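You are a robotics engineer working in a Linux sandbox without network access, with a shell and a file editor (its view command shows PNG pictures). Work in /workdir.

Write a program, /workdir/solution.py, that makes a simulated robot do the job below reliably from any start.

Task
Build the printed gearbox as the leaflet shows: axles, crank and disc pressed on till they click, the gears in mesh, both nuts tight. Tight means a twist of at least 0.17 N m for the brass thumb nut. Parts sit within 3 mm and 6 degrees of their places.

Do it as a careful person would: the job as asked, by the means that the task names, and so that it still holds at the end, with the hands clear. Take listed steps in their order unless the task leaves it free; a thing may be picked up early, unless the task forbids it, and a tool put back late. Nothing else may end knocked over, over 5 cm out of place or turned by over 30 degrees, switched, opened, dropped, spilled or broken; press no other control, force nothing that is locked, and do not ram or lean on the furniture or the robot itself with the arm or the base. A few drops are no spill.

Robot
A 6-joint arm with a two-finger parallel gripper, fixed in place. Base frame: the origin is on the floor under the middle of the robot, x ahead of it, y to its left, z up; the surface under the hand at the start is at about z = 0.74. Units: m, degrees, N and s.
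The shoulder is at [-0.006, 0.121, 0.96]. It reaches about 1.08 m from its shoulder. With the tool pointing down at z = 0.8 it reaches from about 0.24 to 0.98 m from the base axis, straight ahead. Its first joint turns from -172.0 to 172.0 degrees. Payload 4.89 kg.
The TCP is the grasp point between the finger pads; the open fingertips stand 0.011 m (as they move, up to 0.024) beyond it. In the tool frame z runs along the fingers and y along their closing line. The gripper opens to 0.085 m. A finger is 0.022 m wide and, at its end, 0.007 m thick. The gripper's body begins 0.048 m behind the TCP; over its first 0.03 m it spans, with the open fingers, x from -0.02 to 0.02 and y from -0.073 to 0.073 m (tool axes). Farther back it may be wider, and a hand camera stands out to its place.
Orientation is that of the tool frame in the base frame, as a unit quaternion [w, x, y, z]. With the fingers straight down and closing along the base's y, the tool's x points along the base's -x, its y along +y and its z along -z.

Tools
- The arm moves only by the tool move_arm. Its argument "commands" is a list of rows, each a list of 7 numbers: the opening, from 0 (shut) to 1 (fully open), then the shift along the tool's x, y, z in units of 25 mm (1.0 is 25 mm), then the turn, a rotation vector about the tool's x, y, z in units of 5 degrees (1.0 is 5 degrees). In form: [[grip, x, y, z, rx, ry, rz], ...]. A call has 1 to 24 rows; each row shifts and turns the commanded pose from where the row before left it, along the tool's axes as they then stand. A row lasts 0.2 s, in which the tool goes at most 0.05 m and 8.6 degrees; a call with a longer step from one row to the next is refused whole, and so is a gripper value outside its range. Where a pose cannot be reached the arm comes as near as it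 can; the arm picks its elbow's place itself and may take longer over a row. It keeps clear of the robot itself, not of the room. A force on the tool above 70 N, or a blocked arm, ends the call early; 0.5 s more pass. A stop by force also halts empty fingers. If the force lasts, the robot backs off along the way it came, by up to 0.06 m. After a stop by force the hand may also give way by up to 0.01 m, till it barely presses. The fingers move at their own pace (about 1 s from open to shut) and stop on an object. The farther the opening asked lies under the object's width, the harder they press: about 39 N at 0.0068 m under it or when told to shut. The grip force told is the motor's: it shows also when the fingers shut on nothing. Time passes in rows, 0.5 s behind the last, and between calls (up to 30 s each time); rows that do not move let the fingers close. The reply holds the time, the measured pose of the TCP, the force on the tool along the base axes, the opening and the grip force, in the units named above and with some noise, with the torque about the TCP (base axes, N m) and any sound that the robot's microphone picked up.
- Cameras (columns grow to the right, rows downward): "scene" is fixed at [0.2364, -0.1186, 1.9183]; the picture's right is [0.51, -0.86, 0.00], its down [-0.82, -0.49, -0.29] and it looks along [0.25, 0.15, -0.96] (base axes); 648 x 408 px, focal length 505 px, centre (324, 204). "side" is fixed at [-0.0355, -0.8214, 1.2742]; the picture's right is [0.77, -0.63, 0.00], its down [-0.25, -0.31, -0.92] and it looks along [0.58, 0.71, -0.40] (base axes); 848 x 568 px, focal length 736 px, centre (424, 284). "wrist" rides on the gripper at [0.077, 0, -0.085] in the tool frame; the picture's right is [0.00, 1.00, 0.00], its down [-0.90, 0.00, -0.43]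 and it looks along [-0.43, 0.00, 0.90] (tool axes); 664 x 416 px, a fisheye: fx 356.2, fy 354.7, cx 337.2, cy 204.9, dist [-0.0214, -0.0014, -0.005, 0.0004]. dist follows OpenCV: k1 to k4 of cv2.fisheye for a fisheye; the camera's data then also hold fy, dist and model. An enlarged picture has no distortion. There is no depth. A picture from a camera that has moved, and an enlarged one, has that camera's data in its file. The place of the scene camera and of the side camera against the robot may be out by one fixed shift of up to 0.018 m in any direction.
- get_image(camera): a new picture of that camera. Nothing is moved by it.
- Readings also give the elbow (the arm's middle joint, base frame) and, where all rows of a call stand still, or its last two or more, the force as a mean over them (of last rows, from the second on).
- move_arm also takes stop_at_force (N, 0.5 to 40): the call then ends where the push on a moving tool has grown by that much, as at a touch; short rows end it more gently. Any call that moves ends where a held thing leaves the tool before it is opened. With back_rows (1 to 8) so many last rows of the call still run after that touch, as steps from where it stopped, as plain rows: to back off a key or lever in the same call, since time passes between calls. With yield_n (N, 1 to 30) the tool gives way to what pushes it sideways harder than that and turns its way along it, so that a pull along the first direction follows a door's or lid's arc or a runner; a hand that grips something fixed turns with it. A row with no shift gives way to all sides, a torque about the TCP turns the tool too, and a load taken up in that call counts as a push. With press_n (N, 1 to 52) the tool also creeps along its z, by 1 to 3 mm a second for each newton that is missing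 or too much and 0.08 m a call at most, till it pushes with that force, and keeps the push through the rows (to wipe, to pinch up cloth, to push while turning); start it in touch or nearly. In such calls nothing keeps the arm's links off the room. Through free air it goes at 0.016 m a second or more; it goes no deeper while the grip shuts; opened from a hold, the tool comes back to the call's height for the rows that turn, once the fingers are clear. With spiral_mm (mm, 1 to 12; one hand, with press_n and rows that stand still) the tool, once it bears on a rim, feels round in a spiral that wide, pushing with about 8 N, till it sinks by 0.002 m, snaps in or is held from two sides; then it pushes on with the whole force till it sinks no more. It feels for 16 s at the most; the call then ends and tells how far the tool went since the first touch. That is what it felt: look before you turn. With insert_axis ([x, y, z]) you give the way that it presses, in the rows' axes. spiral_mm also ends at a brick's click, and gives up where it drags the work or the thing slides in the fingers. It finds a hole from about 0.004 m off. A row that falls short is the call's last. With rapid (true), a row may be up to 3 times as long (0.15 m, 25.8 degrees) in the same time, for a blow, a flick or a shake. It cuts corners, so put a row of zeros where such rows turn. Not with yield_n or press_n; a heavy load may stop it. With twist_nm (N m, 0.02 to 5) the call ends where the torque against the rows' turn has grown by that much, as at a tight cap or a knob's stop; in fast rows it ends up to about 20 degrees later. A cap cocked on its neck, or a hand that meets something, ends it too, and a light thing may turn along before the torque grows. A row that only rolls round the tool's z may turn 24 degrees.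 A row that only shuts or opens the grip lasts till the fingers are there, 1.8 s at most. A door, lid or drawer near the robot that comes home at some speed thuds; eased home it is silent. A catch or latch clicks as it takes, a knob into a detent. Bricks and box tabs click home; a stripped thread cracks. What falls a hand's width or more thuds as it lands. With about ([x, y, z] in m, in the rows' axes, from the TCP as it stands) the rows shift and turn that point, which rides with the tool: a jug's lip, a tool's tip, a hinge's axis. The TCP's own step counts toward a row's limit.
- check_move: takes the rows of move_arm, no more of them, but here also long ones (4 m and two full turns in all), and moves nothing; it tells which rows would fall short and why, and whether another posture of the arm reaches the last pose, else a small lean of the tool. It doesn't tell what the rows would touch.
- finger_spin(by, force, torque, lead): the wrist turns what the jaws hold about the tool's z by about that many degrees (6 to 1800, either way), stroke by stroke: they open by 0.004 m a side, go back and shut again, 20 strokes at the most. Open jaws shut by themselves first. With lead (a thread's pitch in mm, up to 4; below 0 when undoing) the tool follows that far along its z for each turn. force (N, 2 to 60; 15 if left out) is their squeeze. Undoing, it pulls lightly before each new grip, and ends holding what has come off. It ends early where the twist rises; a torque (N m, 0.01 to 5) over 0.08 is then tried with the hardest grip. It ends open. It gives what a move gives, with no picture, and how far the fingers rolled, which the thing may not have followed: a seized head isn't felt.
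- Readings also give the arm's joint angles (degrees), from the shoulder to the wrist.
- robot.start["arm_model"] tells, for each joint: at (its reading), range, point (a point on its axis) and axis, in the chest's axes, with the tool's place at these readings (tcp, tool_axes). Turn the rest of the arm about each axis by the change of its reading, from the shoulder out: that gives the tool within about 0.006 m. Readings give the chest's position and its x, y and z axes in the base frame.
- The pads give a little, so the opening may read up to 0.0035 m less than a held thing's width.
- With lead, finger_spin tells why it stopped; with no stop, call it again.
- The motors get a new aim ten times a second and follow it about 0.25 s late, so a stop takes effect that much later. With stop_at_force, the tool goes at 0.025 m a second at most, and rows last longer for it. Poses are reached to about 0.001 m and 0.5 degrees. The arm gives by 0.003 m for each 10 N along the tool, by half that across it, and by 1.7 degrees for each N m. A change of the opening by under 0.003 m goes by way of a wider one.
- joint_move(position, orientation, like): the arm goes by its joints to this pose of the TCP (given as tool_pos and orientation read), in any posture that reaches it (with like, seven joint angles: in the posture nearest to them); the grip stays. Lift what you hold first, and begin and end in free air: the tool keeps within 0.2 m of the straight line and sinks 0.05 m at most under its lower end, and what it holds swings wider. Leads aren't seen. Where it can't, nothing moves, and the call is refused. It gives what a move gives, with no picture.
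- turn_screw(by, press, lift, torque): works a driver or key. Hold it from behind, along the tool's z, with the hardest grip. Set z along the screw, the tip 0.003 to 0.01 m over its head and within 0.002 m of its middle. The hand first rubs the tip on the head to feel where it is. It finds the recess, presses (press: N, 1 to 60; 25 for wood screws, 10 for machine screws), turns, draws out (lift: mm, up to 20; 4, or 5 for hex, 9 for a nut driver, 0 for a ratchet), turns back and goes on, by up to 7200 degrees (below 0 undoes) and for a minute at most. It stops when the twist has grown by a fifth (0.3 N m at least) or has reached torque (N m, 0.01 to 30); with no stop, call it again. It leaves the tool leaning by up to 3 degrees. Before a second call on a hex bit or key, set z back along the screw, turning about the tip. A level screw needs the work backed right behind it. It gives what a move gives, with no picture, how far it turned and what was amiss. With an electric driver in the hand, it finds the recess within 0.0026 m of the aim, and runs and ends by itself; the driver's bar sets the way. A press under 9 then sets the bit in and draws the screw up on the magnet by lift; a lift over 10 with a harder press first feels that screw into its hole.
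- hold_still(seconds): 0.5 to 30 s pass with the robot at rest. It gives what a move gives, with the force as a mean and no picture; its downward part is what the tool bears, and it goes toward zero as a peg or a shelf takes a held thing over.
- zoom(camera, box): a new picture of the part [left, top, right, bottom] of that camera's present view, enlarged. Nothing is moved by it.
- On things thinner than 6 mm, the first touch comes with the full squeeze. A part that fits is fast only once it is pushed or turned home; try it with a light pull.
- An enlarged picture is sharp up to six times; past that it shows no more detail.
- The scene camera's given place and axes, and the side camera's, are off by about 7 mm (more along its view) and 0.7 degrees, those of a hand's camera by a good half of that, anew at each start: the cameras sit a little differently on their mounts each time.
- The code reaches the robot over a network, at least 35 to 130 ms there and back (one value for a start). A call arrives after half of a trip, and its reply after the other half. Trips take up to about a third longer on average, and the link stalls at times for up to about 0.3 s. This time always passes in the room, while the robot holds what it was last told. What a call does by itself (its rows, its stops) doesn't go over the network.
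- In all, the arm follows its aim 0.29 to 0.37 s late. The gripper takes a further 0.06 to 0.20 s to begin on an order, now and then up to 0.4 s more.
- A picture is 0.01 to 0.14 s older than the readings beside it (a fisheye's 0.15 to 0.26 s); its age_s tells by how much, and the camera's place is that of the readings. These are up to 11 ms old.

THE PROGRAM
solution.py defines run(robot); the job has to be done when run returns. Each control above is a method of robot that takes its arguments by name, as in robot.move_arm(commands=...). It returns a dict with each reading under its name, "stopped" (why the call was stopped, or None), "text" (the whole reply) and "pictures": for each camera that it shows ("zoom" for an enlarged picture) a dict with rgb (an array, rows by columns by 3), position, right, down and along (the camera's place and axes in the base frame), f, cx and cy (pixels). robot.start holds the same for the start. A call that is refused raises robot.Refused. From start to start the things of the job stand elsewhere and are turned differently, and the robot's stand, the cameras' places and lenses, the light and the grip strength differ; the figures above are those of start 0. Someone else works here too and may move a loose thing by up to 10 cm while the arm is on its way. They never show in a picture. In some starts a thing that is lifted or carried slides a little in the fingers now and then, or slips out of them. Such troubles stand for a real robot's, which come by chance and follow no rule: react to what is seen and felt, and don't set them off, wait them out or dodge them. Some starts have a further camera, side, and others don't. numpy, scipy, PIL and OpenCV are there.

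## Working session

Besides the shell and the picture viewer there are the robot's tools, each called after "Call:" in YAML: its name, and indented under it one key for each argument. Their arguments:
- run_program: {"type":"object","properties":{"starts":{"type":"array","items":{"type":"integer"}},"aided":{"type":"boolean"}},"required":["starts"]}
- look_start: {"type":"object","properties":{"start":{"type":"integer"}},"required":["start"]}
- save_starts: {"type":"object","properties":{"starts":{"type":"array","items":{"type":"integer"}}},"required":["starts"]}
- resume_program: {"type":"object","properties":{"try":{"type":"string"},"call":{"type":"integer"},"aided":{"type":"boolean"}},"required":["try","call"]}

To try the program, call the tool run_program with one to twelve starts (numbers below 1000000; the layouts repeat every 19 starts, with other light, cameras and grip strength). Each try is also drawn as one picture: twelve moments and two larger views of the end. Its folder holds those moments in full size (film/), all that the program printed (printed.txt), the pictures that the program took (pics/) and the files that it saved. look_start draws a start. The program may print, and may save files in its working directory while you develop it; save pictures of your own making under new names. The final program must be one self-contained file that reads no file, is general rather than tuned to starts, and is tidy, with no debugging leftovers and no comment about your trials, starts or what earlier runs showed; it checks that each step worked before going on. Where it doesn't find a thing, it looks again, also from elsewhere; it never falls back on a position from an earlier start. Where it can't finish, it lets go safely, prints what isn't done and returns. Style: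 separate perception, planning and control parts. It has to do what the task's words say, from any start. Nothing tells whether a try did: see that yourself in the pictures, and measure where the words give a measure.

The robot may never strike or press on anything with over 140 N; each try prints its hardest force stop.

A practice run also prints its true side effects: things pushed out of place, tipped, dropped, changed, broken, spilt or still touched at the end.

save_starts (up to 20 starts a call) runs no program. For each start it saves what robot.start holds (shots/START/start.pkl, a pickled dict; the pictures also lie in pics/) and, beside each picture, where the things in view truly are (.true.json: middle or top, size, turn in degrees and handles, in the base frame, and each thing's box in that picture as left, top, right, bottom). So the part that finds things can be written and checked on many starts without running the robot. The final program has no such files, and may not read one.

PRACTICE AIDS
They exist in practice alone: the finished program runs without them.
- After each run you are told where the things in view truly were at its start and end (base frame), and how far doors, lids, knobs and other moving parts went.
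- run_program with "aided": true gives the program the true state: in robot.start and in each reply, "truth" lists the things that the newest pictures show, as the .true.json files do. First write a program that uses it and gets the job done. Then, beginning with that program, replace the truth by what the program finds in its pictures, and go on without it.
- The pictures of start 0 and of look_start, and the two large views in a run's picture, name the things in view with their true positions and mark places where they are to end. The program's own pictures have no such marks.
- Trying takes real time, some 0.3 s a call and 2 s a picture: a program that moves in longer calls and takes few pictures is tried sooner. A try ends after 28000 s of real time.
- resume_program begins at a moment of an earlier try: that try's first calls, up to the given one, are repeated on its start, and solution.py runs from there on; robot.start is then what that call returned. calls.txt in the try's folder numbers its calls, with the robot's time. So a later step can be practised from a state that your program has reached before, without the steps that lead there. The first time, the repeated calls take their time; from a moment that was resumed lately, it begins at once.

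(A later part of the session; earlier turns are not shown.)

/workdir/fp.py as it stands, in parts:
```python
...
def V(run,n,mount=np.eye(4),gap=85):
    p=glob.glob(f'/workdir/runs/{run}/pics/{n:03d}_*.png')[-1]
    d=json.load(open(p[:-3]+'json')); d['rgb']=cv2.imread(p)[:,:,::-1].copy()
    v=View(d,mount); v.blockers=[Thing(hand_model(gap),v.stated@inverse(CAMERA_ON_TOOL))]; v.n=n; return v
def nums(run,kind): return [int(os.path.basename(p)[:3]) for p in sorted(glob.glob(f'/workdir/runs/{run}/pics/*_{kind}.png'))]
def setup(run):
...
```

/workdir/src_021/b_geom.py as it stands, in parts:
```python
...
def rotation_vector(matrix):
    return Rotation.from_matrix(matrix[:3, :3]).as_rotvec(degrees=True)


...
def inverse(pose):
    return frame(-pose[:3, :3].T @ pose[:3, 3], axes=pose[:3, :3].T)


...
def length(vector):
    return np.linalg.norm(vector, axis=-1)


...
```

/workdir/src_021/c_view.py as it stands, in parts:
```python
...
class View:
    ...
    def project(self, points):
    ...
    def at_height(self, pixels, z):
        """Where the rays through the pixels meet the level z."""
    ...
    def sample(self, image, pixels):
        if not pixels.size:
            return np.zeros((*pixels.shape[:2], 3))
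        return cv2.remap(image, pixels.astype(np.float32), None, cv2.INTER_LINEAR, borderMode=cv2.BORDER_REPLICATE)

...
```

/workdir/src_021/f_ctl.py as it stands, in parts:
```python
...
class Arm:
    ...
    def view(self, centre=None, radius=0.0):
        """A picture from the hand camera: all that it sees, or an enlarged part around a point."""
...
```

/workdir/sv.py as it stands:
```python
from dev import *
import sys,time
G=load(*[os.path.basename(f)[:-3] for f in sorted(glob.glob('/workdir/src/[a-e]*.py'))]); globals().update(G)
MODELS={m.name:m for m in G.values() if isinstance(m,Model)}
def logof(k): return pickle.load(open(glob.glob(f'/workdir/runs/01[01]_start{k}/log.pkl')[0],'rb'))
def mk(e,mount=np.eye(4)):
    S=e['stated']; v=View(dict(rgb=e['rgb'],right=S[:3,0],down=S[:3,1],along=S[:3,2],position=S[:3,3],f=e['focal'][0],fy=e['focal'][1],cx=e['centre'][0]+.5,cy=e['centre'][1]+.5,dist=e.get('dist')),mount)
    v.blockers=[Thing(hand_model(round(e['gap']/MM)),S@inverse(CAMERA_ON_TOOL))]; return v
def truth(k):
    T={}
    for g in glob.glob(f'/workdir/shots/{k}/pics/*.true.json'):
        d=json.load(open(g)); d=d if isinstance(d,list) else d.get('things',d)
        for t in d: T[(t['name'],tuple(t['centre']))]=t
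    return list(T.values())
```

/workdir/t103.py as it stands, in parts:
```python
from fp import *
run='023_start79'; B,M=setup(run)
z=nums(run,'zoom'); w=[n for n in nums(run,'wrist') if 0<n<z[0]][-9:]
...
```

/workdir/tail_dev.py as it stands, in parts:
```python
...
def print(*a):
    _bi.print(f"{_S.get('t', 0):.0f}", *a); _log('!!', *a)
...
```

Call:
run_program:
  starts: [78,79,1,5,6,11,14,17]
  aided: true

```text
start 78: the program ran to its end; ended at 488 s after 250 calls; force stops 0; side effects: none; picture: runs/024_start78/film.png
truly, at the start (base frame, m): gearbox base middle [0.544, 0.06, 0.785], turned -1.0 degrees; short spacer middle [0.543, 0.426, 0.744], turned 61.0 degrees; medium spacer middle [0.721, 0.452, 0.755], turned -15.0 degrees; long spacer middle [0.821, 0.023, 0.753], turned 104.0 degrees; medium spacer middle [0.928, 0.438, 0.749], turned 45.0 degrees; short spacer middle [0.637, 0.317, 0.75], turned -82.0 degrees; orange tall pinion middle [0.707, -0.121, 0.779], turned 1.0 degrees; blue double gear middle [0.746, -0.436, 0.749], turned -154.0 degrees; green double gear middle [0.76, -0.019, 0.749], turned -173.0 degrees; red output gear middle [0.528, -0.198, 0.759], turned -104.0 degrees; bridge bar middle [0.778, -0.235, 0.762], turned -90.0 degrees; bridge pillar middle [0.814, 0.111, 0.763], turned 74.0 degrees; bridge pillar middle [0.65, 0.564, 0.763], turned 176.0 degrees; steel axle middle [0.763, 0.435, 0.781], turned -91.0 degrees; steel axle middle [0.762, 0.375, 0.781], turned -91.0 degrees; steel axle middle [0.76, 0.315, 0.781], turned -91.0 degrees
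truly, at the end (base frame, m): gearbox base middle [0.544, 0.061, 0.785], turned -1.0 degrees; short spacer middle [0.543, 0.426, 0.744], turned 61.0 degrees; medium spacer middle [0.721, 0.452, 0.755], turned -15.0 degrees; long spacer middle [0.821, 0.023, 0.753], turned 104.0 degrees; medium spacer middle [0.928, 0.438, 0.749], turned 45.0 degrees; short spacer middle [0.637, 0.317, 0.75], turned -82.0 degrees; orange tall pinion middle [0.707, -0.121, 0.779], turned 1.0 degrees; blue double gear middle [0.746, -0.436, 0.749], turned -154.0 degrees; green double gear middle [0.76, -0.019, 0.749], turned -173.0 degrees; red output gear middle [0.528, -0.198, 0.759], turned -104.0 degrees; bridge bar middle [0.778, -0.235, 0.762], turned -90.0 degrees; bridge pillar middle [0.814, 0.111, 0.763], turned 74.0 degrees; bridge pillar middle [0.65, 0.564, 0.763], turned 176.0 degrees; steel axle middle [0.602, 0.059, 0.783], turned -107.0 degrees; steel axle middle [0.563, 0.06, 0.783], turned -139.0 degrees; steel axle middle [0.524, 0.061, 0.783], turned -71.0 degrees
102 INDUCED DROP axle row 9 of 16
107 the axle at x = -58 mm: it slipped out of the fingers
232 INDUCED DROP axle 16 mm aside
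236 the axle at x = -19 mm: it slipped out of the fingers
337 the axle at x = 19 mm: it slipped out of the fingers
488 Stopped: short build done
488 Not done: the short spacer at x = -19 mm, the medium spacer at x = 19 mm, the long spacer at x = 58 mm, the pinion at x = -58 mm, the blue gear at x = -19 mm, the green gear at x = 19 mm, the output gear at x = 58 mm, the pillar at x = -104 mm, the pillar at x = 104 mm, the medium spacer at x = -19 mm, the short spacer at x = 19 mm, the bridge bar at x = 0 mm, the thumb nut at x = -104 mm, the thumb nut at x = 104 mm, the crank at x = -58 mm, the disc at x = 58 mm

start 79: the program ran to its end; ended at 959 s after 379 calls; force stops 0; side effects: none; picture: runs/024_start79/film.png
truly, at the start (base frame, m): gearbox base middle [0.612, 0.013, 0.785], turned -90.0 degrees; short spacer middle [0.619, 0.508, 0.744], turned 105.0 degrees; medium spacer middle [0.539, 0.097, 0.749], turned -27.0 degrees; long spacer middle [0.597, 0.416, 0.759], turned 74.0 degrees; medium spacer middle [0.516, -0.092, 0.749], turned 41.0 degrees; short spacer middle [0.464, 0.134, 0.744], turned -91.0 degrees; orange tall pinion middle [0.538, 0.003, 0.773], turned -4.0 degrees; blue double gear middle [0.91, -0.262, 0.749], turned -42.0 degrees; green double gear middle [0.715, 0.081, 0.749], turned 34.0 degrees; red output gear middle [0.457, -0.172, 0.759], turned 99.0 degrees; bridge bar middle [0.728, -0.285, 0.762], turned -90.0 degrees; bridge pillar middle [0.773, 0.357, 0.763], turned 120.0 degrees; bridge pillar middle [0.72, 0.239, 0.769], turned 17.0 degrees; steel axle middle [0.693, 0.404, 0.781], turned -91.0 degrees; steel axle middle [0.692, 0.344, 0.781], turned -91.0 degrees; steel axle middle [0.691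, 0.284, 0.781], turned -91.0 degrees
truly, at the end (base frame, m): gearbox base middle [0.612, 0.013, 0.785], turned -90.0 degrees; short spacer middle [0.619, 0.508, 0.744], turned 105.0 degrees; medium spacer middle [0.539, 0.097, 0.749], turned -27.0 degrees; long spacer middle [0.597, 0.416, 0.759], turned 74.0 degrees; medium spacer middle [0.516, -0.092, 0.749], turned 41.0 degrees; short spacer middle [0.464, 0.134, 0.744], turned -91.0 degrees; orange tall pinion middle [0.538, 0.003, 0.773], turned -4.0 degrees; blue double gear middle [0.91, -0.262, 0.749], turned -42.0 degrees; green double gear middle [0.715, 0.081, 0.749], turned 34.0 degrees; red output gear middle [0.457, -0.172, 0.759], turned 99.0 degrees; bridge bar middle [0.728, -0.285, 0.762], turned -90.0 degrees; bridge pillar middle [0.773, 0.357, 0.763], turned 120.0 degrees; bridge pillar middle [0.72, 0.239, 0.769], turned 17.0 degrees; steel axle middle [0.696, 0.176, 0.781], turned -100.0 degrees; steel axle middle [0.612, -0.007, 0.783], turned 96.0 degrees; steel axle middle [0.612, 0.032, 0.783], turned 121.0 degrees
114 INDUCED DROP axle 3 mm aside
117 the axle at x = -58 mm: it slipped out of the fingers
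190 the axle at x = -58 mm: it slipped out of the fingers
288 INDUCED DROP axle 8 mm aside
291 the axle at x = -19 mm: it slipped out of the fingers
418 INDUCED DROP axle 9 mm aside
421 the axle at x = 19 mm: it slipped out of the fingers
538 INDUCED DROP axle row 9 of 22
542 the axle at x = 58 mm: it slipped out of the fingers
958 Stopped: no axle was found
958 Not done: the axle at x = 58 mm, the short spacer at x = -19 mm, the medium spacer at x = 19 mm, the long spacer at x = 58 mm, the pinion at x = -58 mm, the blue gear at x = -19 mm, the green gear at x = 19 mm, the output gear at x = 58 mm, the pillar at x = -104 mm, the pillar at x = 104 mm, the medium spacer at x = -19 mm, the short spacer at x = 19 mm, the bridge bar at x = 0 mm, the thumb nut at x = -104 mm, the thumb nut at x = 104 mm, the crank at x = -58 mm, the disc at x = 58 mm

start 1: the program ran to its end; ended at 1414 s after 517 calls; force stops 0; side effects: none; picture: runs/024_start1/film.png
truly, at the start (base frame, m): gearbox base middle [0.584, 0.17, 0.785], turned -14.0 degrees; short spacer middle [0.756, 0.275, 0.744], turned -75.0 degrees; medium spacer middle [0.643, 0.639, 0.749], turned 138.0 degrees; long spacer middle [0.902, 0.464, 0.753], turned 113.0 degrees; medium spacer middle [0.793, 0.284, 0.749], turned -6.0 degrees; short spacer middle [0.475, 0.469, 0.744], turned -60.0 degrees; orange tall pinion middle [0.659, -0.039, 0.779], turned -105.0 degrees; blue double gear middle [0.927, -0.163, 0.749], turned -10.0 degrees; green double gear middle [0.482, -0.02, 0.749], turned 12.0 degrees; red output gear middle [0.699, -0.194, 0.765], turned -168.0 degrees; bridge bar middle [0.778, -0.135, 0.762], turned -90.0 degrees; bridge pillar middle [0.838, 0.602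, 0.763], turned 173.0 degrees; bridge pillar middle [0.604, 0.522, 0.769], turned -150.0 degrees; steel axle middle [0.766, 0.545, 0.781], turned -90.0 degrees; steel axle middle [0.766, 0.485, 0.781], turned -90.0 degrees; steel axle middle [0.766, 0.425, 0.781], turned -90.0 degrees
truly, at the end (base frame, m): gearbox base middle [0.714, 0.143, 0.785], turned -16.0 degrees; short spacer middle [0.756, 0.275, 0.744], turned -75.0 degrees; medium spacer middle [0.643, 0.639, 0.749], turned 138.0 degrees; long spacer middle [0.902, 0.464, 0.753], turned 113.0 degrees; medium spacer middle [0.793, 0.284, 0.749], turned -6.0 degrees; short spacer middle [0.475, 0.469, 0.744], turned -60.0 degrees; orange tall pinion middle [0.659, -0.039, 0.779], turned -105.0 degrees; blue double gear middle [0.927, -0.163, 0.749], turned -10.0 degrees; green double gear middle [0.482, -0.02, 0.749], turned 12.0 degrees; red output gear middle [0.699, -0.194, 0.765], turned -168.0 degrees; bridge bar middle [0.778, -0.135, 0.762], turned -90.0 degrees; bridge pillar middle [0.838, 0.602, 0.763], turned 173.0 degrees; bridge pillar middle [0.604, 0.522, 0.769], turned -150.0 degrees; steel axle middle [0.732, 0.138, 0.783], turned -136.0 degrees; steel axle middle [0.77, 0.127, 0.783], turned 88.0 degrees; steel axle middle [0.695, 0.148, 0.783], turned -104.0 degrees
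127 INDUCED DROP axle 2 mm aside
131 the axle at x = -58 mm: it slipped out of the fingers
236 INDUCED DROP axle 0 mm aside
240 the axle at x = -19 mm: it slipped out of the fingers
279 INDUCED DROP axle row 10 of 17
284 the axle at x = 19 mm: it slipped out of the fingers
864 the axle at x = 58 mm: it is no longer where it was
981 the axle at x = 58 mm: it is no longer where it was
1093 the axle at x = 58 mm: it is no longer where it was
1188 the axle at x = 58 mm: the fingers did not shut on it as they should
1272 INDUCED DROP axle 16 mm aside
1276 the axle at x = 58 mm: it slipped out of the fingers
1414 Stopped: short build done
1414 Not done: the short spacer at x = -19 mm, the medium spacer at x = 19 mm, the long spacer at x = 58 mm, the pinion at x = -58 mm, the blue gear at x = -19 mm, the green gear at x = 19 mm, the output gear at x = 58 mm, the pillar at x = -104 mm, the pillar at x = 104 mm, the medium spacer at x = -19 mm, the short spacer at x = 19 mm, the bridge bar at x = 0 mm, the thumb nut at x = -104 mm, the thumb nut at x = 104 mm, the crank at x = -58 mm, the disc at x = 58 mm

start 5: the program ran to its end; ended at 1472 s after 504 calls; force stops 0; side effects: none; picture: runs/024_start5/film.png
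truly, at the start (base frame, m): gearbox base middle [0.539, -0.282, 0.785], turned -34.0 degrees; short spacer middle [0.823, -0.349, 0.75], turned -27.0 degrees; medium spacer middle [0.609, -0.103, 0.749], turned -92.0 degrees; long spacer middle [0.785, -0.4, 0.753], turned 6.0 degrees; medium spacer middle [0.773, 0.012, 0.749], turned -137.0 degrees; short spacer middle [0.967, -0.393, 0.744], turned -134.0 degrees; orange tall pinion middle [0.558, -0.713, 0.773], turned -55.0 degrees; blue double gear middle [0.216, -0.684, 0.749], turned 140.0 degrees; green double gear middle [0.669, -0.489, 0.749], turned 169.0 degrees; red output gear middle [0.301, -0.443, 0.759], turned 95.0 degrees; bridge bar middle [0.49, -0.681, 0.762], turned -135.0 degrees; bridge pillar middle [0.705, -0.08, 0.763], turned -38.0 degrees; bridge pillar middle [0.841, -0.094, 0.769], turned -62.0 degrees; steel axle middle [0.962, -0.192, 0.781], turned -135.0 degrees; steel axle middle [0.92, -0.234, 0.781], turned -135.0 degrees; steel axle middle [0.878, -0.276, 0.781], turned -135.0 degrees
truly, at the end (base frame, m): gearbox base middle [0.538, -0.282, 0.785], turned -34.0 degrees; short spacer middle [0.822, -0.35, 0.75], turned -27.0 degrees; medium spacer middle [0.609, -0.103, 0.749], turned -92.0 degrees; long spacer middle [0.785, -0.4, 0.753], turned 6.0 degrees; medium spacer middle [0.773, 0.012, 0.749], turned -137.0 degrees; short spacer middle [0.967, -0.393, 0.744], turned -134.0 degrees; orange tall pinion middle [0.558, -0.713, 0.773], turned -55.0 degrees; blue double gear middle [0.216, -0.684, 0.749], turned 140.0 degrees; green double gear middle [0.669, -0.489, 0.749], turned 169.0 degrees; red output gear middle [0.301, -0.443, 0.759], turned 95.0 degrees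; bridge bar middle [0.49, -0.681, 0.762], turned -135.0 degrees; bridge pillar middle [0.705, -0.08, 0.763], turned -38.0 degrees; bridge pillar middle [0.84, -0.094, 0.769], turned -62.0 degrees; steel axle middle [0.554, -0.292, 0.783], turned -146.0 degrees; steel axle middle [0.522, -0.271, 0.783], turned -138.0 degrees; steel axle middle [0.552, -0.232, 0.759], turned -44.0 degrees
97 INDUCED DROP axle 17 mm aside
100 the axle at x = -58 mm: it slipped out of the fingers
199 INDUCED DROP axle 2 mm aside
203 the axle at x = -19 mm: it slipped out of the fingers
300 the axle at x = -19 mm: the fingers met something
339 the axle at x = -19 mm: the fingers did not shut on it as they should
991 INDUCED DROP axle 2 mm aside
995 the axle at x = 19 mm: it slipped out of the fingers
1126 the axle at x = 58 mm: it is no longer where it was
1472 Stopped: no axle was found
1472 Not done: the axle at x = 58 mm, the short spacer at x = -19 mm, the medium spacer at x = 19 mm, the long spacer at x = 58 mm, the pinion at x = -58 mm, the blue gear at x = -19 mm, the green gear at x = 19 mm, the output gear at x = 58 mm, the pillar at x = -104 mm, the pillar at x = 104 mm, the medium spacer at x = -19 mm, the short spacer at x = 19 mm, the bridge bar at x = 0 mm, the thumb nut at x = -104 mm, the thumb nut at x = 104 mm, the crank at x = -58 mm, the disc at x = 58 mm

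start 6: the program ran to its end; ended at 1522 s after 561 calls; force stops 0; side effects: none; picture: runs/024_start6/film.png
truly, at the start (base frame, m): gearbox base middle [0.752, 0.272, 0.785], turned 22.0 degrees; short spacer middle [0.562, 0.626, 0.744], turned 81.0 degrees; medium spacer middle [0.506, 0.718, 0.749], turned 31.0 degrees; long spacer middle [0.331, 0.59, 0.753], turned -176.0 degrees; medium spacer middle [0.681, 0.407, 0.749], turned 168.0 degrees; short spacer middle [0.55, 0.209, 0.744], turned -14.0 degrees; orange tall pinion middle [0.963, 0.023, 0.779], turned -134.0 degrees; blue double gear middle [0.782, -0.094, 0.749], turned 23.0 degrees; green double gear middle [0.606, 0.135, 0.749], turned 31.0 degrees; red output gear middle [0.851, 0.159, 0.765], turned 69.0 degrees; bridge bar middle [0.964, 0.136, 0.762], turned -45.0 degrees; bridge pillar middle [0.623, 0.541, 0.763], turned 11.0 degrees; bridge pillar middle [0.38, 0.477, 0.769], turned 114.0 degrees; steel axle middle [0.474, 0.609, 0.781], turned -45.0 degrees; steel axle middle [0.517, 0.566, 0.781], turned -45.0 degrees; steel axle middle [0.559, 0.524, 0.781], turned -45.0 degrees
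truly, at the end (base frame, m): gearbox base middle [0.752, 0.271, 0.785], turned 22.0 degrees; short spacer middle [0.562, 0.626, 0.744], turned 81.0 degrees; medium spacer middle [0.506, 0.718, 0.749], turned 31.0 degrees; long spacer middle [0.331, 0.59, 0.753], turned -176.0 degrees; medium spacer middle [0.681, 0.407, 0.749], turned 168.0 degrees; short spacer middle [0.55, 0.209, 0.744], turned -14.0 degrees; orange tall pinion middle [0.963, 0.023, 0.779], turned -134.0 degrees; blue double gear middle [0.782, -0.094, 0.749], turned 23.0 degrees; green double gear middle [0.606, 0.135, 0.749], turned 31.0 degrees; red output gear middle [0.851, 0.159, 0.765], turned 69.0 degrees; bridge bar middle [0.964, 0.136, 0.762], turned -45.0 degrees; bridge pillar middle [0.623, 0.541, 0.763], turned 11.0 degrees; bridge pillar middle [0.38, 0.477, 0.769], turned 114.0 degrees; steel axle middle [0.786, 0.252, 0.766], turned 53.0 degrees; steel axle middle [0.777, 0.293, 0.79], turned -35.0 degrees; steel axle middle [0.734, 0.264, 0.783], turned -143.0 degrees
104 INDUCED DROP axle 10 mm aside
108 the axle at x = -58 mm: it slipped out of the fingers
221 INDUCED DROP axle 3 mm aside
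224 the axle at x = -19 mm: it slipped out of the fingers
348 INDUCED DROP axle 3 mm aside
351 the axle at x = 19 mm: it slipped out of the fingers
520 the axle at x = 19 mm: it did not click
603 the axle at x = 19 mm: it slipped out of the fingers
710 the axle at x = 19 mm: it did not click
762 the axle at x = 19 mm: it is no longer where it was
1403 the axle at x = 19 mm: it slipped out of the fingers
1522 Stopped: time cap
1522 Not done: the axle at x = 19 mm, the axle at x = 58 mm, the short spacer at x = -19 mm, the medium spacer at x = 19 mm, the long spacer at x = 58 mm, the pinion at x = -58 mm, the blue gear at x = -19 mm, the green gear at x = 19 mm, the output gear at x = 58 mm, the pillar at x = -104 mm, the pillar at x = 104 mm, the medium spacer at x = -19 mm, the short spacer at x = 19 mm, the bridge bar at x = 0 mm, the thumb nut at x = -104 mm, the thumb nut at x = 104 mm, the crank at x = -58 mm, the disc at x = 58 mm

start 11: the program ran to its end; ended at 959 s after 408 calls; force stops 0; side effects: none; picture: runs/024_start11/film.png
truly, at the start (base frame, m): gearbox base middle [0.479, -0.024, 0.785], turned -5.0 degrees; short spacer middle [0.454, 0.255, 0.744], turned 94.0 degrees; medium spacer middle [0.563, 0.405, 0.755], turned -74.0 degrees; long spacer middle [0.722, 0.099, 0.753], turned -4.0 degrees; medium spacer middle [0.751, 0.035, 0.749], turned 120.0 degrees; short spacer middle [0.739, 0.141, 0.744], turned 25.0 degrees; orange tall pinion middle [0.831, -0.279, 0.773], turned 71.0 degrees; blue double gear middle [0.57, -0.171, 0.755], turned -47.0 degrees; green double gear middle [0.578, -0.309, 0.755], turned -102.0 degrees; red output gear middle [0.903, -0.224, 0.759], turned -25.0 degrees; bridge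 bar middle [0.728, -0.235, 0.762], turned -90.0 degrees; bridge pillar middle [0.677, 0.251, 0.769], turned 31.0 degrees; bridge pillar middle [0.606, 0.487, 0.769], turned 111.0 degrees; steel axle middle [0.716, 0.445, 0.781], turned -90.0 degrees; steel axle middle [0.716, 0.385, 0.781], turned -90.0 degrees; steel axle middle [0.716, 0.325, 0.781], turned -90.0 degrees
truly, at the end (base frame, m): gearbox base middle [0.48, -0.025, 0.785], turned -6.0 degrees; short spacer middle [0.454, 0.255, 0.744], turned 94.0 degrees; medium spacer middle [0.563, 0.405, 0.755], turned -74.0 degrees; long spacer middle [0.722, 0.099, 0.753], turned -4.0 degrees; medium spacer middle [0.751, 0.035, 0.749], turned 120.0 degrees; short spacer middle [0.739, 0.141, 0.744], turned 25.0 degrees; orange tall pinion middle [0.831, -0.279, 0.773], turned 71.0 degrees; blue double gear middle [0.57, -0.171, 0.755], turned -47.0 degrees; green double gear middle [0.578, -0.309, 0.755], turned -102.0 degrees; red output gear middle [0.903, -0.224, 0.759], turned -25.0 degrees; bridge bar middle [0.728, -0.235, 0.762], turned -90.0 degrees; bridge pillar middle [0.677, 0.251, 0.769], turned 31.0 degrees; bridge pillar middle [0.606, 0.487, 0.769], turned 111.0 degrees; steel axle middle [0.538, -0.031, 0.783], turned -129.0 degrees; steel axle middle [0.499, -0.027, 0.783], turned 65.0 degrees; steel axle middle [0.461, -0.023, 0.783], turned 156.0 degrees
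109 INDUCED DROP axle 0 mm aside
112 the axle at x = -58 mm: it slipped out of the fingers
243 INDUCED DROP axle 1 mm aside
246 the axle at x = -19 mm: it slipped out of the fingers
376 INDUCED DROP axle row 9 of 21
381 the axle at x = 19 mm: it slipped out of the fingers
534 INDUCED DROP axle 1 mm aside
538 the axle at x = 58 mm: it slipped out of the fingers
645 the axle at x = 58 mm: the fingers met something
694 the axle at x = 58 mm: the fingers met something
786 the axle at x = 58 mm: it stuck 6 mm above its place
815 the axle at x = 58 mm: it did not click
959 Stopped: short build done
959 Not done: the short spacer at x = -19 mm, the medium spacer at x = 19 mm, the long spacer at x = 58 mm, the pinion at x = -58 mm, the blue gear at x = -19 mm, the green gear at x = 19 mm, the output gear at x = 58 mm, the pillar at x = -104 mm, the pillar at x = 104 mm, the medium spacer at x = -19 mm, the short spacer at x = 19 mm, the bridge bar at x = 0 mm, the thumb nut at x = -104 mm, the thumb nut at x = 104 mm, the crank at x = -58 mm, the disc at x = 58 mm

start 14: the program ran to its end; ended at 1023 s after 417 calls; force stops 0; side effects: none; picture: runs/024_start14/film.png
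truly, at the start (base frame, m): gearbox base middle [0.686, 0.098, 0.785], turned -90.0 degrees; short spacer middle [0.585, 0.408, 0.75], turned -175.0 degrees; medium spacer middle [0.771, 0.546, 0.755], turned 126.0 degrees; long spacer middle [0.78, 0.595, 0.753], turned 32.0 degrees; medium spacer middle [0.981, 0.376, 0.749], turned -94.0 degrees; short spacer middle [0.721, 0.417, 0.75], turned -148.0 degrees; orange tall pinion middle [0.667, -0.065, 0.779], turned -52.0 degrees; blue double gear middle [0.703, -0.275, 0.755], turned -90.0 degrees; green double gear middle [0.52, -0.075, 0.749], turned -109.0 degrees; red output gear middle [0.522, -0.258, 0.759], turned 81.0 degrees; bridge bar middle [0.778, -0.185, 0.762], turned -90.0 degrees; bridge pillar middle [0.922, 0.371, 0.763], turned 100.0 degrees; bridge pillar middle [0.631, 0.283, 0.769], turned -70.0 degrees; steel axle middle [0.748, 0.507, 0.781], turned -89.0 degrees; steel axle middle [0.75, 0.447, 0.781], turned -89.0 degrees; steel axle middle [0.751, 0.387, 0.781], turned -89.0 degrees
truly, at the end (base frame, m): gearbox base middle [0.686, 0.097, 0.785], turned -90.0 degrees; short spacer middle [0.585, 0.408, 0.75], turned -175.0 degrees; medium spacer middle [0.771, 0.546, 0.755], turned 126.0 degrees; long spacer middle [0.78, 0.595, 0.753], turned 32.0 degrees; medium spacer middle [0.981, 0.376, 0.749], turned -94.0 degrees; short spacer middle [0.721, 0.417, 0.75], turned -148.0 degrees; orange tall pinion middle [0.667, -0.065, 0.779], turned -52.0 degrees; blue double gear middle [0.703, -0.275, 0.755], turned -90.0 degrees; green double gear middle [0.52, -0.075, 0.749], turned -109.0 degrees; red output gear middle [0.522, -0.258, 0.759], turned 81.0 degrees; bridge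 bar middle [0.778, -0.185, 0.762], turned -90.0 degrees; bridge pillar middle [0.922, 0.371, 0.763], turned 100.0 degrees; bridge pillar middle [0.631, 0.283, 0.769], turned -70.0 degrees; steel axle middle [0.686, 0.039, 0.783], turned 123.0 degrees; steel axle middle [0.686, 0.078, 0.783], turned 114.0 degrees; steel axle middle [0.685, 0.117, 0.783], turned 19.0 degrees
96 INDUCED DROP axle 15 mm aside
99 the axle at x = -58 mm: it slipped out of the fingers
200 INDUCED DROP axle row 9 of 22
204 the axle at x = -19 mm: it slipped out of the fingers
309 INDUCED DROP axle 2 mm aside
312 the axle at x = 19 mm: it slipped out of the fingers
500 INDUCED DROP axle 1 mm aside
503 the axle at x = 58 mm: it slipped out of the fingers
912 the axle at x = 58 mm: it stuck 27 mm above its place
949 the axle at x = 58 mm: it stuck 11 mm above its place
1022 Stopped: short build done
1022 Not done: the short spacer at x = -19 mm, the medium spacer at x = 19 mm, the long spacer at x = 58 mm, the pinion at x = -58 mm, the blue gear at x = -19 mm, the green gear at x = 19 mm, the output gear at x = 58 mm, the pillar at x = -104 mm, the pillar at x = 104 mm, the medium spacer at x = -19 mm, the short spacer at x = 19 mm, the bridge bar at x = 0 mm, the thumb nut at x = -104 mm, the thumb nut at x = 104 mm, the crank at x = -58 mm, the disc at x = 58 mm

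start 17: the program ran to its end; ended at 808 s after 375 calls; force stops 0; side effects: none; picture: runs/024_start17/film.png
truly, at the start (base frame, m): gearbox base middle [0.636, 0.017, 0.785], turned 100.0 degrees; short spacer middle [0.869, 0.325, 0.744], turned 170.0 degrees; medium spacer middle [1.011, 0.394, 0.749], turned -148.0 degrees; long spacer middle [0.6, 0.403, 0.753], turned 37.0 degrees; medium spacer middle [0.58, 0.285, 0.749], turned 157.0 degrees; short spacer middle [0.726, 0.266, 0.75], turned -147.0 degrees; orange tall pinion middle [0.52, -0.331, 0.773], turned 124.0 degrees; blue double gear middle [0.764, -0.288, 0.755], turned -96.0 degrees; green double gear middle [0.522, -0.131, 0.749], turned 35.0 degrees; red output gear middle [0.832, 0.051, 0.759], turned -27.0 degrees; bridge bar middle [0.828, -0.285, 0.762], turned -90.0 degrees; bridge pillar middle [0.52, 0.154, 0.763], turned -130.0 degrees; bridge pillar middle [0.937, 0.346, 0.763], turned 80.0 degrees; steel axle middle [0.816, 0.395, 0.781], turned -90.0 degrees; steel axle middle [0.816, 0.335, 0.781], turned -90.0 degrees; steel axle middle [0.816, 0.275, 0.781], turned -90.0 degrees
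truly, at the end (base frame, m): gearbox base middle [0.635, 0.018, 0.785], turned 99.0 degrees; short spacer middle [0.869, 0.325, 0.744], turned 170.0 degrees; medium spacer middle [1.011, 0.394, 0.749], turned -148.0 degrees; long spacer middle [0.6, 0.403, 0.753], turned 37.0 degrees; medium spacer middle [0.58, 0.285, 0.749], turned 157.0 degrees; short spacer middle [0.726, 0.266, 0.75], turned -147.0 degrees; orange tall pinion middle [0.52, -0.331, 0.773], turned 124.0 degrees; blue double gear middle [0.764, -0.288, 0.755], turned -96.0 degrees; green double gear middle [0.522, -0.131, 0.749], turned 35.0 degrees; red output gear middle [0.832, 0.051, 0.759], turned -27.0 degrees; bridge bar middle [0.828, -0.285, 0.762], turned -90.0 degrees; bridge pillar middle [0.52, 0.154, 0.763], turned -130.0 degrees; bridge pillar middle [0.937, 0.346, 0.763], turned 80.0 degrees; steel axle middle [0.626, 0.075, 0.783], turned -114.0 degrees; steel axle middle [0.632, 0.037, 0.783], turned 120.0 degrees; steel axle middle [0.638, -0.001, 0.783], turned 174.0 degrees
104 INDUCED DROP axle 11 mm aside
108 the axle at x = -58 mm: it slipped out of the fingers
256 INDUCED DROP axle 5 mm aside
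260 the axle at x = 19 mm: it slipped out of the fingers
364 INDUCED DROP axle row 12 of 21
370 the axle at x = 58 mm: it slipped out of the fingers
510 the axle at x = 58 mm: it stuck 11 mm above its place
572 the axle at x = 58 mm: it stuck 8 mm above its place
667 the axle at x = 58 mm: it stuck 11 mm above its place
724 the axle at x = 58 mm: it stuck 11 mm above its place
808 Stopped: short build done
808 Not done: the short spacer at x = -19 mm, the medium spacer at x = 19 mm, the long spacer at x = 58 mm, the pinion at x = -58 mm, the blue gear at x = -19 mm, the green gear at x = 19 mm, the output gear at x = 58 mm, the pillar at x = -104 mm, the pillar at x = 104 mm, the medium spacer at x = -19 mm, the short spacer at x = 19 mm, the bridge bar at x = 0 mm, the thumb nut at x = -104 mm, the thumb nut at x = 104 mm, the crank at x = -58 mm, the disc at x = 58 mm
```

```bash
cd /workdir; grep -E "!!|TRUTH|landed|resting|stray|ABSENT|shoving|dragging| grip " runs/024_start1/trace.txt | cut -c1-230 | awk '$1>270' | head -90
```

```text
  279.3 !! INDUCED DROP axle row 10 of 17
  284.5 !! the axle at x = 19 mm: it slipped out of the fingers
  289.3    TRUTH [766. 545. 781.] t0 y-90.0; [615. 223. 756.] t69 y1.0; [566. 174. 783.] t0 y-103.0
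  316.4 resting 17s axle [508. 158. 765.] 0.50 t90
  316.4 landed 1s 
  346.4 stray 27s 
  391.2 resting 26s axle [699. 138. 765.] 0.43 t90
  391.2 landed 1s 
  431.7 stray 42s 
  495.7 resting 32s axle [465. 196. 765.] 0.56 t90; axle [509. 166. 765.] 0.42 t90
  495.7 landed 1s 
  556.4 stray 35s 
  620.9 resting 39s axle [646. 112. 765.] 0.42 t90
  620.9 landed 1s axle [574. 167. 796.] 0.47
  683.4 stray 22s 
  745.4 resting 32s axle [467. 202. 765.] 0.51 t90
  745.4 landed 1s 
  805.9  grip 9s None
  822.5  grip 0s pitch 0 yaw 30 held [-4.  0. 69.] w 0.008 o 0.022 direct True cost 0.8
  838.9    TRUTH [599. 167. 878.] t0 y-134.0; [615. 223. 756.] t69 y1.0; [566. 174. 783.] t0 y-103.0
  841.5    TRUTH [603. 165. 878.] t0 y-134.0; [615. 223. 756.] t69 y1.0; [566. 174. 783.] t0 y-103.0
  843.6    TRUTH [603. 165. 808.] t0 y-134.0; [615. 223. 756.] t69 y1.0; [566. 174. 783.] t0 y-103.0
  864.4    TRUTH [603. 165. 783.] t0 y-134.0; [615. 223. 756.] t69 y1.0; [565. 175. 783.] t0 y-103.0
  864.4 !! the axle at x = 58 mm: it is no longer where it was
  881.6 resting 14s axle [468. 198. 765.] 0.55 t90; axle [507. 157. 765.] 0.55 t90
  881.6 landed 1s 
  924.4  grip 12s None
  924.4  shoving 47s [-119.    1.   19.] (48, array([-0.   , -0.033,  0.   ]), 0.003)
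  981.0 !! the axle at x = 58 mm: it is no longer where it was
  997.0 resting 12s axle [469. 203. 765.] 0.57 t90; axle [507. 156. 765.] 0.56 t90
  997.0 landed 1s 
 1037.8  grip 11s None
 1037.8  shoving 2s [-120.    6.   22.] (48, array([-0.0609,  0.0163,  0.    ]), 0.003)
 1092.6 !! the axle at x = 58 mm: it is no longer where it was
 1108.7 resting 12s 
 1108.7 landed 1s 
 1108.7 stray 19s axle [471. 190. 765.] 0.66 t90
 1167.2  grip 2s pitch 45 yaw 75 held [32.9  0.  63.9] w 0.008 o 0.022 direct True cost 9.4
 1187.6 !! the axle at x = 58 mm: the fingers did not shut on it as they should
 1205.2 resting 17s 
 1205.2 landed 1s axle [491. 193. 796.] 0.59
 1250.3  grip 1s pitch 0 yaw 0 held [ 0.  0. 69.] w 0.008 o 0.022 direct True cost 2.6
 1272.5 !! INDUCED DROP axle 16 mm aside
 1276.2 !! the axle at x = 58 mm: it slipped out of the fingers
 1281.0    TRUTH [732. 138. 783.] t0 y-136.0; [709. 233. 744.] t90 y-179.0; [695. 148. 783.] t0 y-104.0
 1306.8 resting 1s axle [708. 232. 743.] 0.87 t90
 1306.8 landed 1s axle [613. 171. 796.] 0.54; axle [658. 158. 796.] 0.51
 1342.1  grip 1s pitch 45 yaw -269 held [32.3  0.  60.5] w 0.008 o 0.022 direct True cost 8.1
 1358.4    TRUTH [732. 138. 783.] t0 y-136.0; [709. 232. 744.] t90 y-180.0; [695. 148. 783.] t0 y-104.0
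 1365.8    TRUTH [732. 138. 783.] t0 y-136.0; [643. 156. 876.] t179 y90.0; [695. 148. 783.] t0 y-104.0
 1369.2    TRUTH [732. 138. 783.] t0 y-136.0; [570. 166. 936.] t135 y84.0; [695. 148. 783.] t0 y-104.0
 1372.4    TRUTH [732. 138. 783.] t0 y-136.0; [583. 155. 936.] t135 y154.0; [695. 148. 783.] t0 y-104.0
 1377.5    TRUTH [732. 138. 783.] t0 y-136.0; [575. 181. 936.] t135 y15.0; [695. 148. 783.] t0 y-104.0
 1383.9    TRUTH [732. 138. 783.] t0 y-136.0; [772. 127. 876.] t179 y88.0; [695. 148. 783.] t0 y-104.0
 1386.1    TRUTH [732. 138. 783.] t0 y-136.0; [771. 128. 811.] t179 y88.0; [695. 148. 783.] t0 y-104.0
 1406.5    TRUTH [732. 138. 783.] t0 y-136.0; [770. 127. 783.] t180 y88.0; [695. 148. 783.] t0 y-104.0
 1413.6 !! Stopped: short build done
 1413.6 !! Not done: the short spacer at x = -19 mm, the medium spacer at x = 19 mm, the long spacer at x = 58 mm, the pinion at x = -58 mm, the blue gear at x = -19 mm, the green gear at x = 19 mm, the output gear at x = 58 mm, t
```

```bash
cd /workdir && cat > t107.py <<'E'
from fp import *
run='023_start79'; B,M=setup(run); z=nums(run,'zoom'); W=nums(run,'wrist')
first=[V(run,n,M) for n in [n for n in W if 0<n<z[0]][-9:]]
pairs=[]
for n in W:
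    if n<z[0]: continue
    v=V(run,n,M)
    for f in first:
        d=inverse(f.pose)@v.pose
        if length(d[:3,3])<0.004 and length(rotation_vector(d))<2: pairs.append((f,v)); print(f.n,n,(d[:3,3]*1000).round(1),rotation_vector(d).round(2))
def change(view,earlier,level):
    px=np.stack(np.meshgrid(*map(np.arange,view.size)),-1)
    was=earlier.sample(earlier.features,earlier.project(view.at_height(px,level)))
    d=view.features-was
    return d-np.median(d[::4,::4],axis=(0,1))
out=[]
for f,v in pairs[-9:][3:7]:
    t=time.time(); d=change(v,f,B.table+.01); print(time.time()-t)
    g=np.clip(length(d)*255/0.3,0,255).astype(np.uint8)
    out.append(np.hstack([v.rgb[:,:,::-1],cv2.cvtColor(g,cv2.COLOR_GRAY2BGR)]))
cv2.imwrite('v/a.png',np.vstack(out))
E
python t107.py
```

```text
11 373 [ 0.4 -0.7  2.2] [-0.13  0.22 -0.03]
24 383 [-3.5 -0.1 -0.8] [-0.07  0.15 -0.1 ]
30 423 [-2.9  0.4  1. ] [0.25 0.16 0.09]
4 537 [0.3 0.7 0.7] [-0.02  0.38 -0.29]
24 553 [-0.7 -1.9 -2.6] [-0.21 -0.25 -0.49]
15 694 [-1.3  2.   0.4] [ 0.07  0.01 -0.06]
17 696 [2.2 1.2 1.1] [ 0.03  0.   -0.06]
24 700 [-1.3 -2.6 -0.6] [-0.12 -0.26 -0.27]
30 704 [-0.1  0.4  0.7] [0.21 0.1  0.15]
0.05949282646179199
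0.03868222236633301
0.038187503814697266
0.03466677665710449
```

View /workdir/v/a.png

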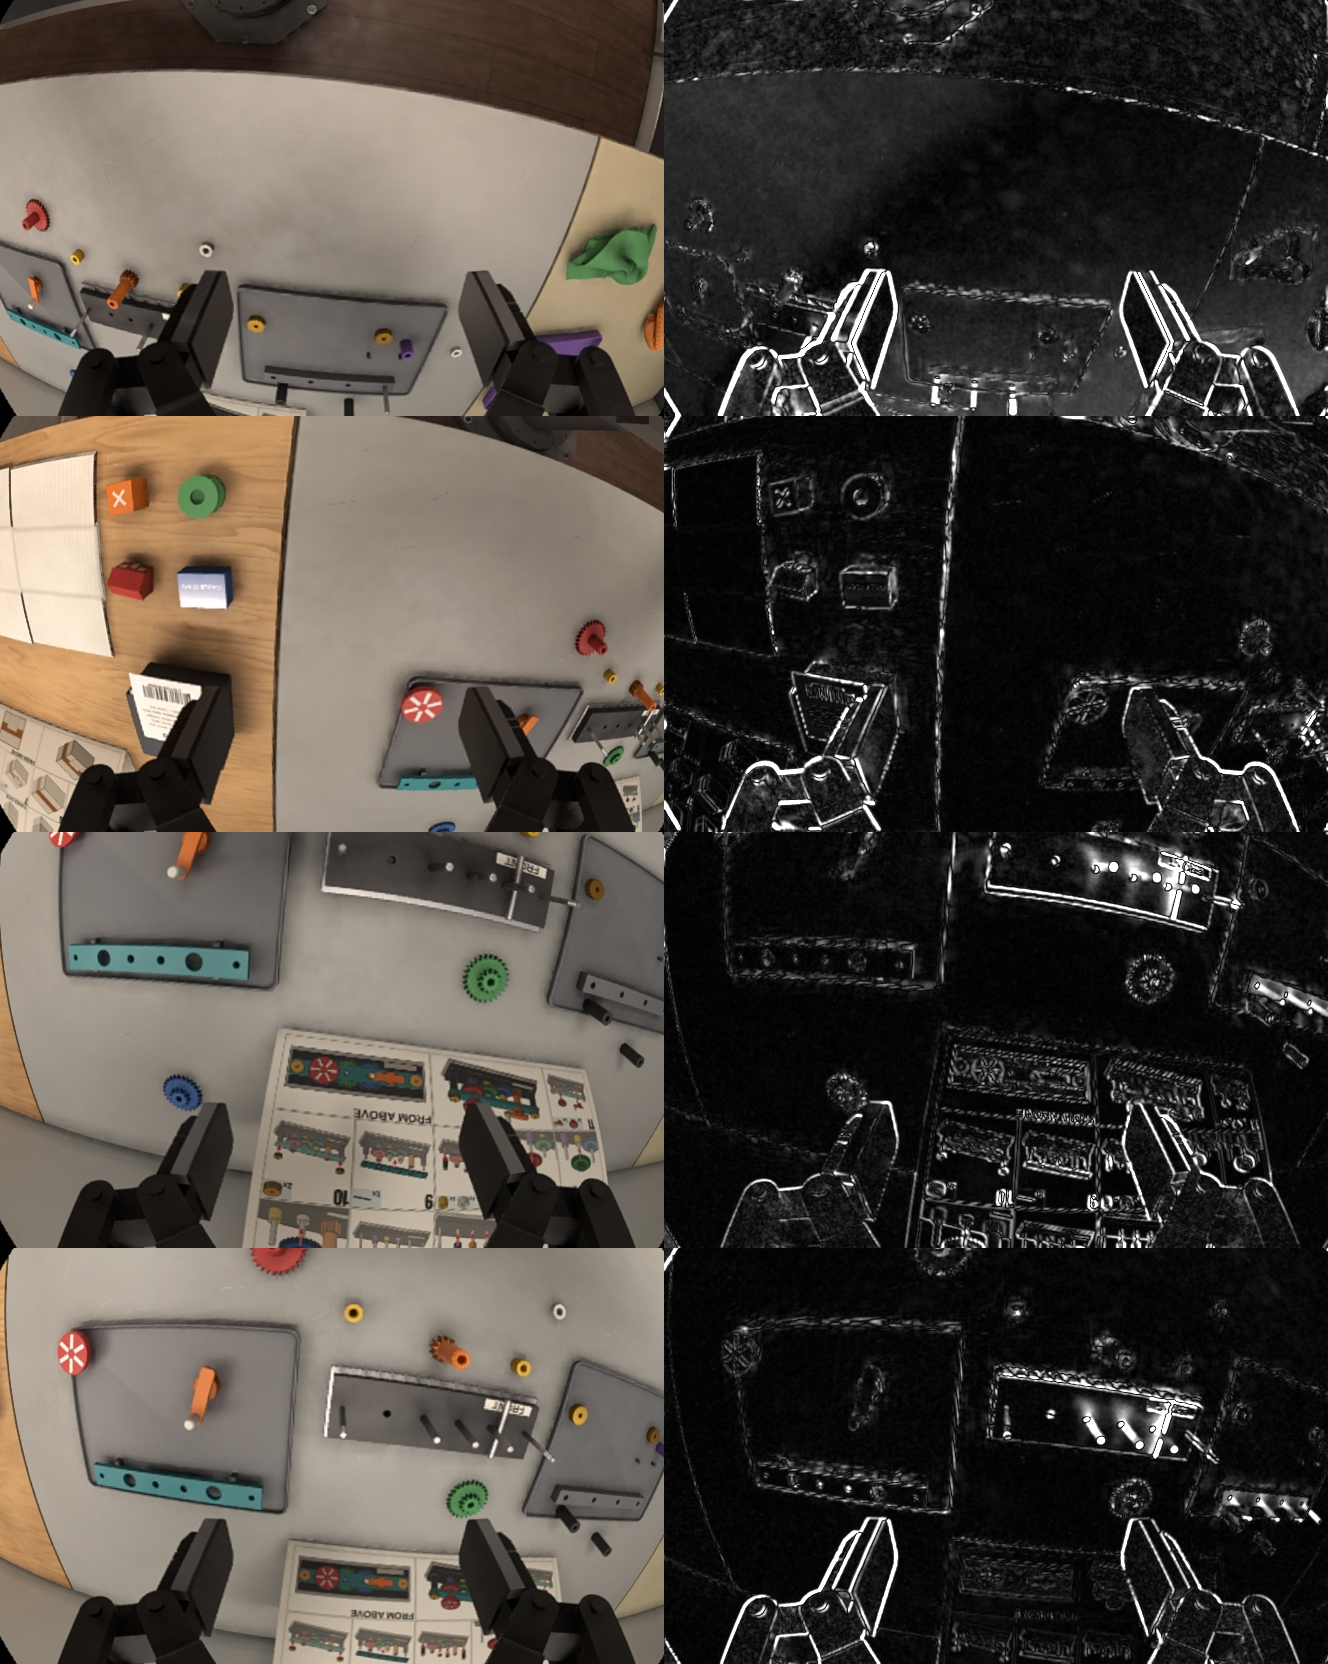

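```bash
cd /workdir && for k in 5 6; do echo "== $k"; grep -E "!!|TRUTH|landed [0-9]+s a|resting [0-9]+s a|stray [0-9]+s a|ABSENT|shoving|dragging| grip " runs/024_start$k/trace.txt | sed -E 's/\[[0-9. -]+78[13]\.\] t0 y[-0-9.]+;? ?//g' | awk '!(/TRUTH *$/)' | cut -c1-170 | awk '$1>90' | awk '!/TRUTH.* (8[0-9][0-9]|9[0-9][0-9]|10[0-9][0-9])\.\]/' | head -64; done
```

```text
== 5
   96.6 !! INDUCED DROP axle 17 mm aside
  100.0 !! the axle at x = -58 mm: it slipped out of the fingers
  129.4 landed 1s axle [ 475. -254.  796.] 0.77
  148.7  grip 1s pitch 0 yaw -45 held [ 0.  0. 71.] w 0.008 o 0.022 direct True cost 0.7
  182.8  grip 0s pitch 0 yaw -30 held [ 0.  0. 69.] w 0.008 o 0.022 direct True cost 0.0
  199.1 !! INDUCED DROP axle 2 mm aside
  202.7 !! the axle at x = -19 mm: it slipped out of the fingers
  207.3    TRUTH [ 552. -233.  759.] t117 y-43.0
  231.8 resting 20s axle [ 466. -263.  765.] 0.53 t90; axle [ 552. -229.  765.] 0.45 t90
  282.3  grip 4s pitch 45 yaw -34 held [33.5  0.  55.2] w 0.008 o 0.015 direct True cost 13.1
  299.5 !! the axle at x = -19 mm: the fingers met something
  319.0  grip 6s pitch 45 yaw -34 held [-31.   -0.   57.7] w 0.008 o 0.022 direct True cost 13.6
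  339.1 !! the axle at x = -19 mm: the fingers did not shut on it as they should
  356.2 resting 13s axle [ 464. -267.  765.] 0.58 t90; axle [ 557. -663.  743.] 0.43 t90
  500.6 resting 45s axle [ 569. -553.  743.] 0.41 t90
  500.6 landed 1s axle [ 441. -244.  796.] 0.51; axle [ 481. -274.  796.] 0.41
  619.2 resting 39s axle [ 635. -352.  765.] 0.44 t90
  619.2 landed 1s axle [ 456. -230.  796.] 0.48
  729.6 resting 39s axle [ 465. -264.  765.] 0.52 t90; axle [ 438. -218.  765.] 0.44 t90
  729.6 landed 1s axle [ 467. -260.  796.] 0.46
  835.7  grip 0s pitch 0 yaw -30 held [-4.  0. 69.] w 0.008 o 0.022 direct True cost 0.8
  844.3    TRUTH [ 918. -235.  781.] t1 y-134.0; [ 552. -233.  759.] t117 y-43.0
  866.3    TRUTH [ 552. -232.  759.] t117 y-44.0
  879.5 resting 10s axle [1143.  -57.  743.] 0.54 t90
  935.6 resting 20s axle [1119.  -37.  743.] 0.40 t90
  974.7  grip 0s pitch 8 yaw -15 held [ 8.   0.  68.4] w 0.008 o 0.022 direct True cost 2.8
  991.2 !! INDUCED DROP axle 2 mm aside
  994.7 !! the axle at x = 19 mm: it slipped out of the fingers
  999.3    TRUTH [ 595. -302.  766.] t90 y-104.0; [ 552. -232.  759.] t117 y-44.0
 1023.9 resting 20s axle [ 597. -300.  765.] 0.67 t90; axle [ 551. -232.  765.] 0.46 t90; axle [ 467. -263.  765.] 0.45 t90
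 1058.4  grip 1s pitch 24 yaw -13 held [-47.2   0.   46.8] w 0.008 o 0.022 direct True cost 10.2
 1069.5    TRUTH [ 595. -303.  766.] t90 y-103.0; [ 552. -232.  759.] t117 y-44.0
 1094.4    TRUTH [ 554. -292.  783.] t180 y-146.0; [ 552. -232.  759.] t117 y-44.0
 1104.3  grip 0s None
 1104.3  dragging 1s (40, array([-0.06,  0.  ,  0.  ]))
 1125.9 !! the axle at x = 58 mm: it is no longer where it was
 1300.1 resting 40s axle [ 560. -549.  743.] 0.49 t90; axle [ 635. -352.  765.] 0.44 t90
 1392.0 resting 45s axle [ 468. -266.  765.] 0.51 t90
 1472.1 !! Stopped: no axle was found
 1472.1 !! Not done: the axle at x = 58 mm, the short spacer at x = -19 mm, the medium spacer at x = 19 mm, the long spacer at x = 58 mm, the pinion at x = -58 mm, the bl
== 6
  104.1 !! INDUCED DROP axle 10 mm aside
  107.5 !! the axle at x = -58 mm: it slipped out of the fingers
  136.9 resting 21s axle [697. 222. 765.] 0.52 t90
  136.9 landed 1s axle [702. 241. 796.] 0.77
  163.9  grip 3s pitch 0 yaw 15 held [ 4.  0. 69.] w 0.008 o 0.022 direct True cost 0.8
  205.0  grip 0s pitch 0 yaw 30 held [ 0.  0. 69.] w 0.008 o 0.022 direct True cost 0.0
  220.6 !! INDUCED DROP axle 3 mm aside
  224.0 !! the axle at x = -19 mm: it slipped out of the fingers
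  228.6    TRUTH [763. 295. 766.] t90 y-56.0
  254.9 resting 16s axle [765. 294. 765.] 0.70 t90
  285.8  grip 1s pitch 8 yaw 34 held [-55.4   0.   30.5] w 0.008 o 0.022 direct True cost 10.7
  324.9    TRUTH [734. 264. 783.] t180 y-143.0
  331.8  grip 0s pitch 0 yaw 45 held [ 0.  0. 69.] w 0.008 o 0.022 direct True cost 0.0
  348.2 !! INDUCED DROP axle 3 mm aside
  351.4 !! the axle at x = 19 mm: it slipped out of the fingers
  356.6    TRUTH [776. 284. 792.] t15 y-58.0; [734. 264. 783.] t180 y-143.0
  381.2 resting 22s axle [698. 222. 765.] 0.50 t90
  434.2  grip 3s None
  447.8  grip 0s pitch 0 yaw 45 held [ 0.  0. 69.] w 0.008 o 0.022 direct True cost 0.0
  456.1    TRUTH [776. 284. 792.] t15 y-58.0; [734. 264. 783.] t180 y-143.0
  519.7 !! the axle at x = 19 mm: it did not click
  521.9    TRUTH [783. 251. 766.] t90 y-68.0; [791. 301. 766.] t90 y-44.0; [734. 264. 783.] t180 y-143.0
  546.3 resting 20s axle [784. 249. 765.] 0.71 t90; axle [791. 303. 765.] 0.69 t90
  581.6  grip 8s pitch 0 yaw 22 held [57.5  0.  21.2] w 0.008 o 0.022 direct False cost 21.5
  601.4    TRUTH [783. 250. 766.] t90 y-68.0; [791. 301. 766.] t90 y-44.0; [734. 264. 783.] t180 y-143.0
  603.0 !! the axle at x = 19 mm: it slipped out of the fingers
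  611.6    TRUTH [781. 218. 744.] t90 y-51.0; [791. 301. 766.] t90 y-44.0; [734. 264. 783.] t180 y-143.0
  619.9 resting 1s axle [782. 217. 743.] 0.82 t90
  646.5  grip 3s pitch 45 yaw 39 held [-30.9   0.   61.9] w 0.008 o 0.022 direct True cost 9.5
  660.2    TRUTH [780. 219. 744.] t90 y-52.0; [791. 301. 766.] t90 y-44.0; [734. 264. 783.] t180 y-143.0
  709.8 !! the axle at x = 19 mm: it did not click
  712.1    TRUTH [743. 373. 744.] t90 y23.0; [776. 291. 790.] t25 y-32.0; [734. 264. 783.] t180 y-143.0
  744.7 resting 2s axle [745. 374. 743.] 0.87 t90
  762.4 !! the axle at x = 19 mm: it is no longer where it was
  781.2 resting 23s axle [699. 218. 765.] 0.57 t90; axle [644. 220. 765.] 0.55 t90
  880.5 resting 35s axle [640. 226. 765.] 0.43 t90
  987.3 landed 1s axle [692. 241. 796.] 0.54; axle [650. 225. 796.] 0.41
 1103.4 resting 35s axle [697. 222. 765.] 0.51 t90
 1103.4 landed 1s axle [652. 224. 796.] 0.42; axle [692. 236. 796.] 0.41
 1238.6 landed 1s axle [684. 241. 796.] 0.48; axle [677. 237. 796.] 0.42
 1334.1  grip 0s pitch 45 yaw -247 held [31.2  0.  61.5] w 0.008 o 0.022 direct True cost 8.5
 1350.2    TRUTH [742. 372. 744.] t90 y25.0; [776. 291. 790.] t25 y-32.0; [734. 264. 783.] t180 y-143.0
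 1403.2 !! the axle at x = 19 mm: it slipped out of the fingers
 1408.3    TRUTH [786. 252. 766.] t90 y53.0; [777. 293. 790.] t30 y-35.0; [734. 264. 783.] t180 y-143.0
 1480.0 resting 33s axle [690. 218. 765.] 0.52 t90; axle [786. 251. 765.] 0.52 t90
 1521.9 !! Stopped: time cap
 1521.9 !! Not done: the axle at x = 19 mm, the axle at x = 58 mm, the short spacer at x = -19 mm, the medium spacer at x = 19 mm, the long spacer at x = 58 mm, the pinio
```

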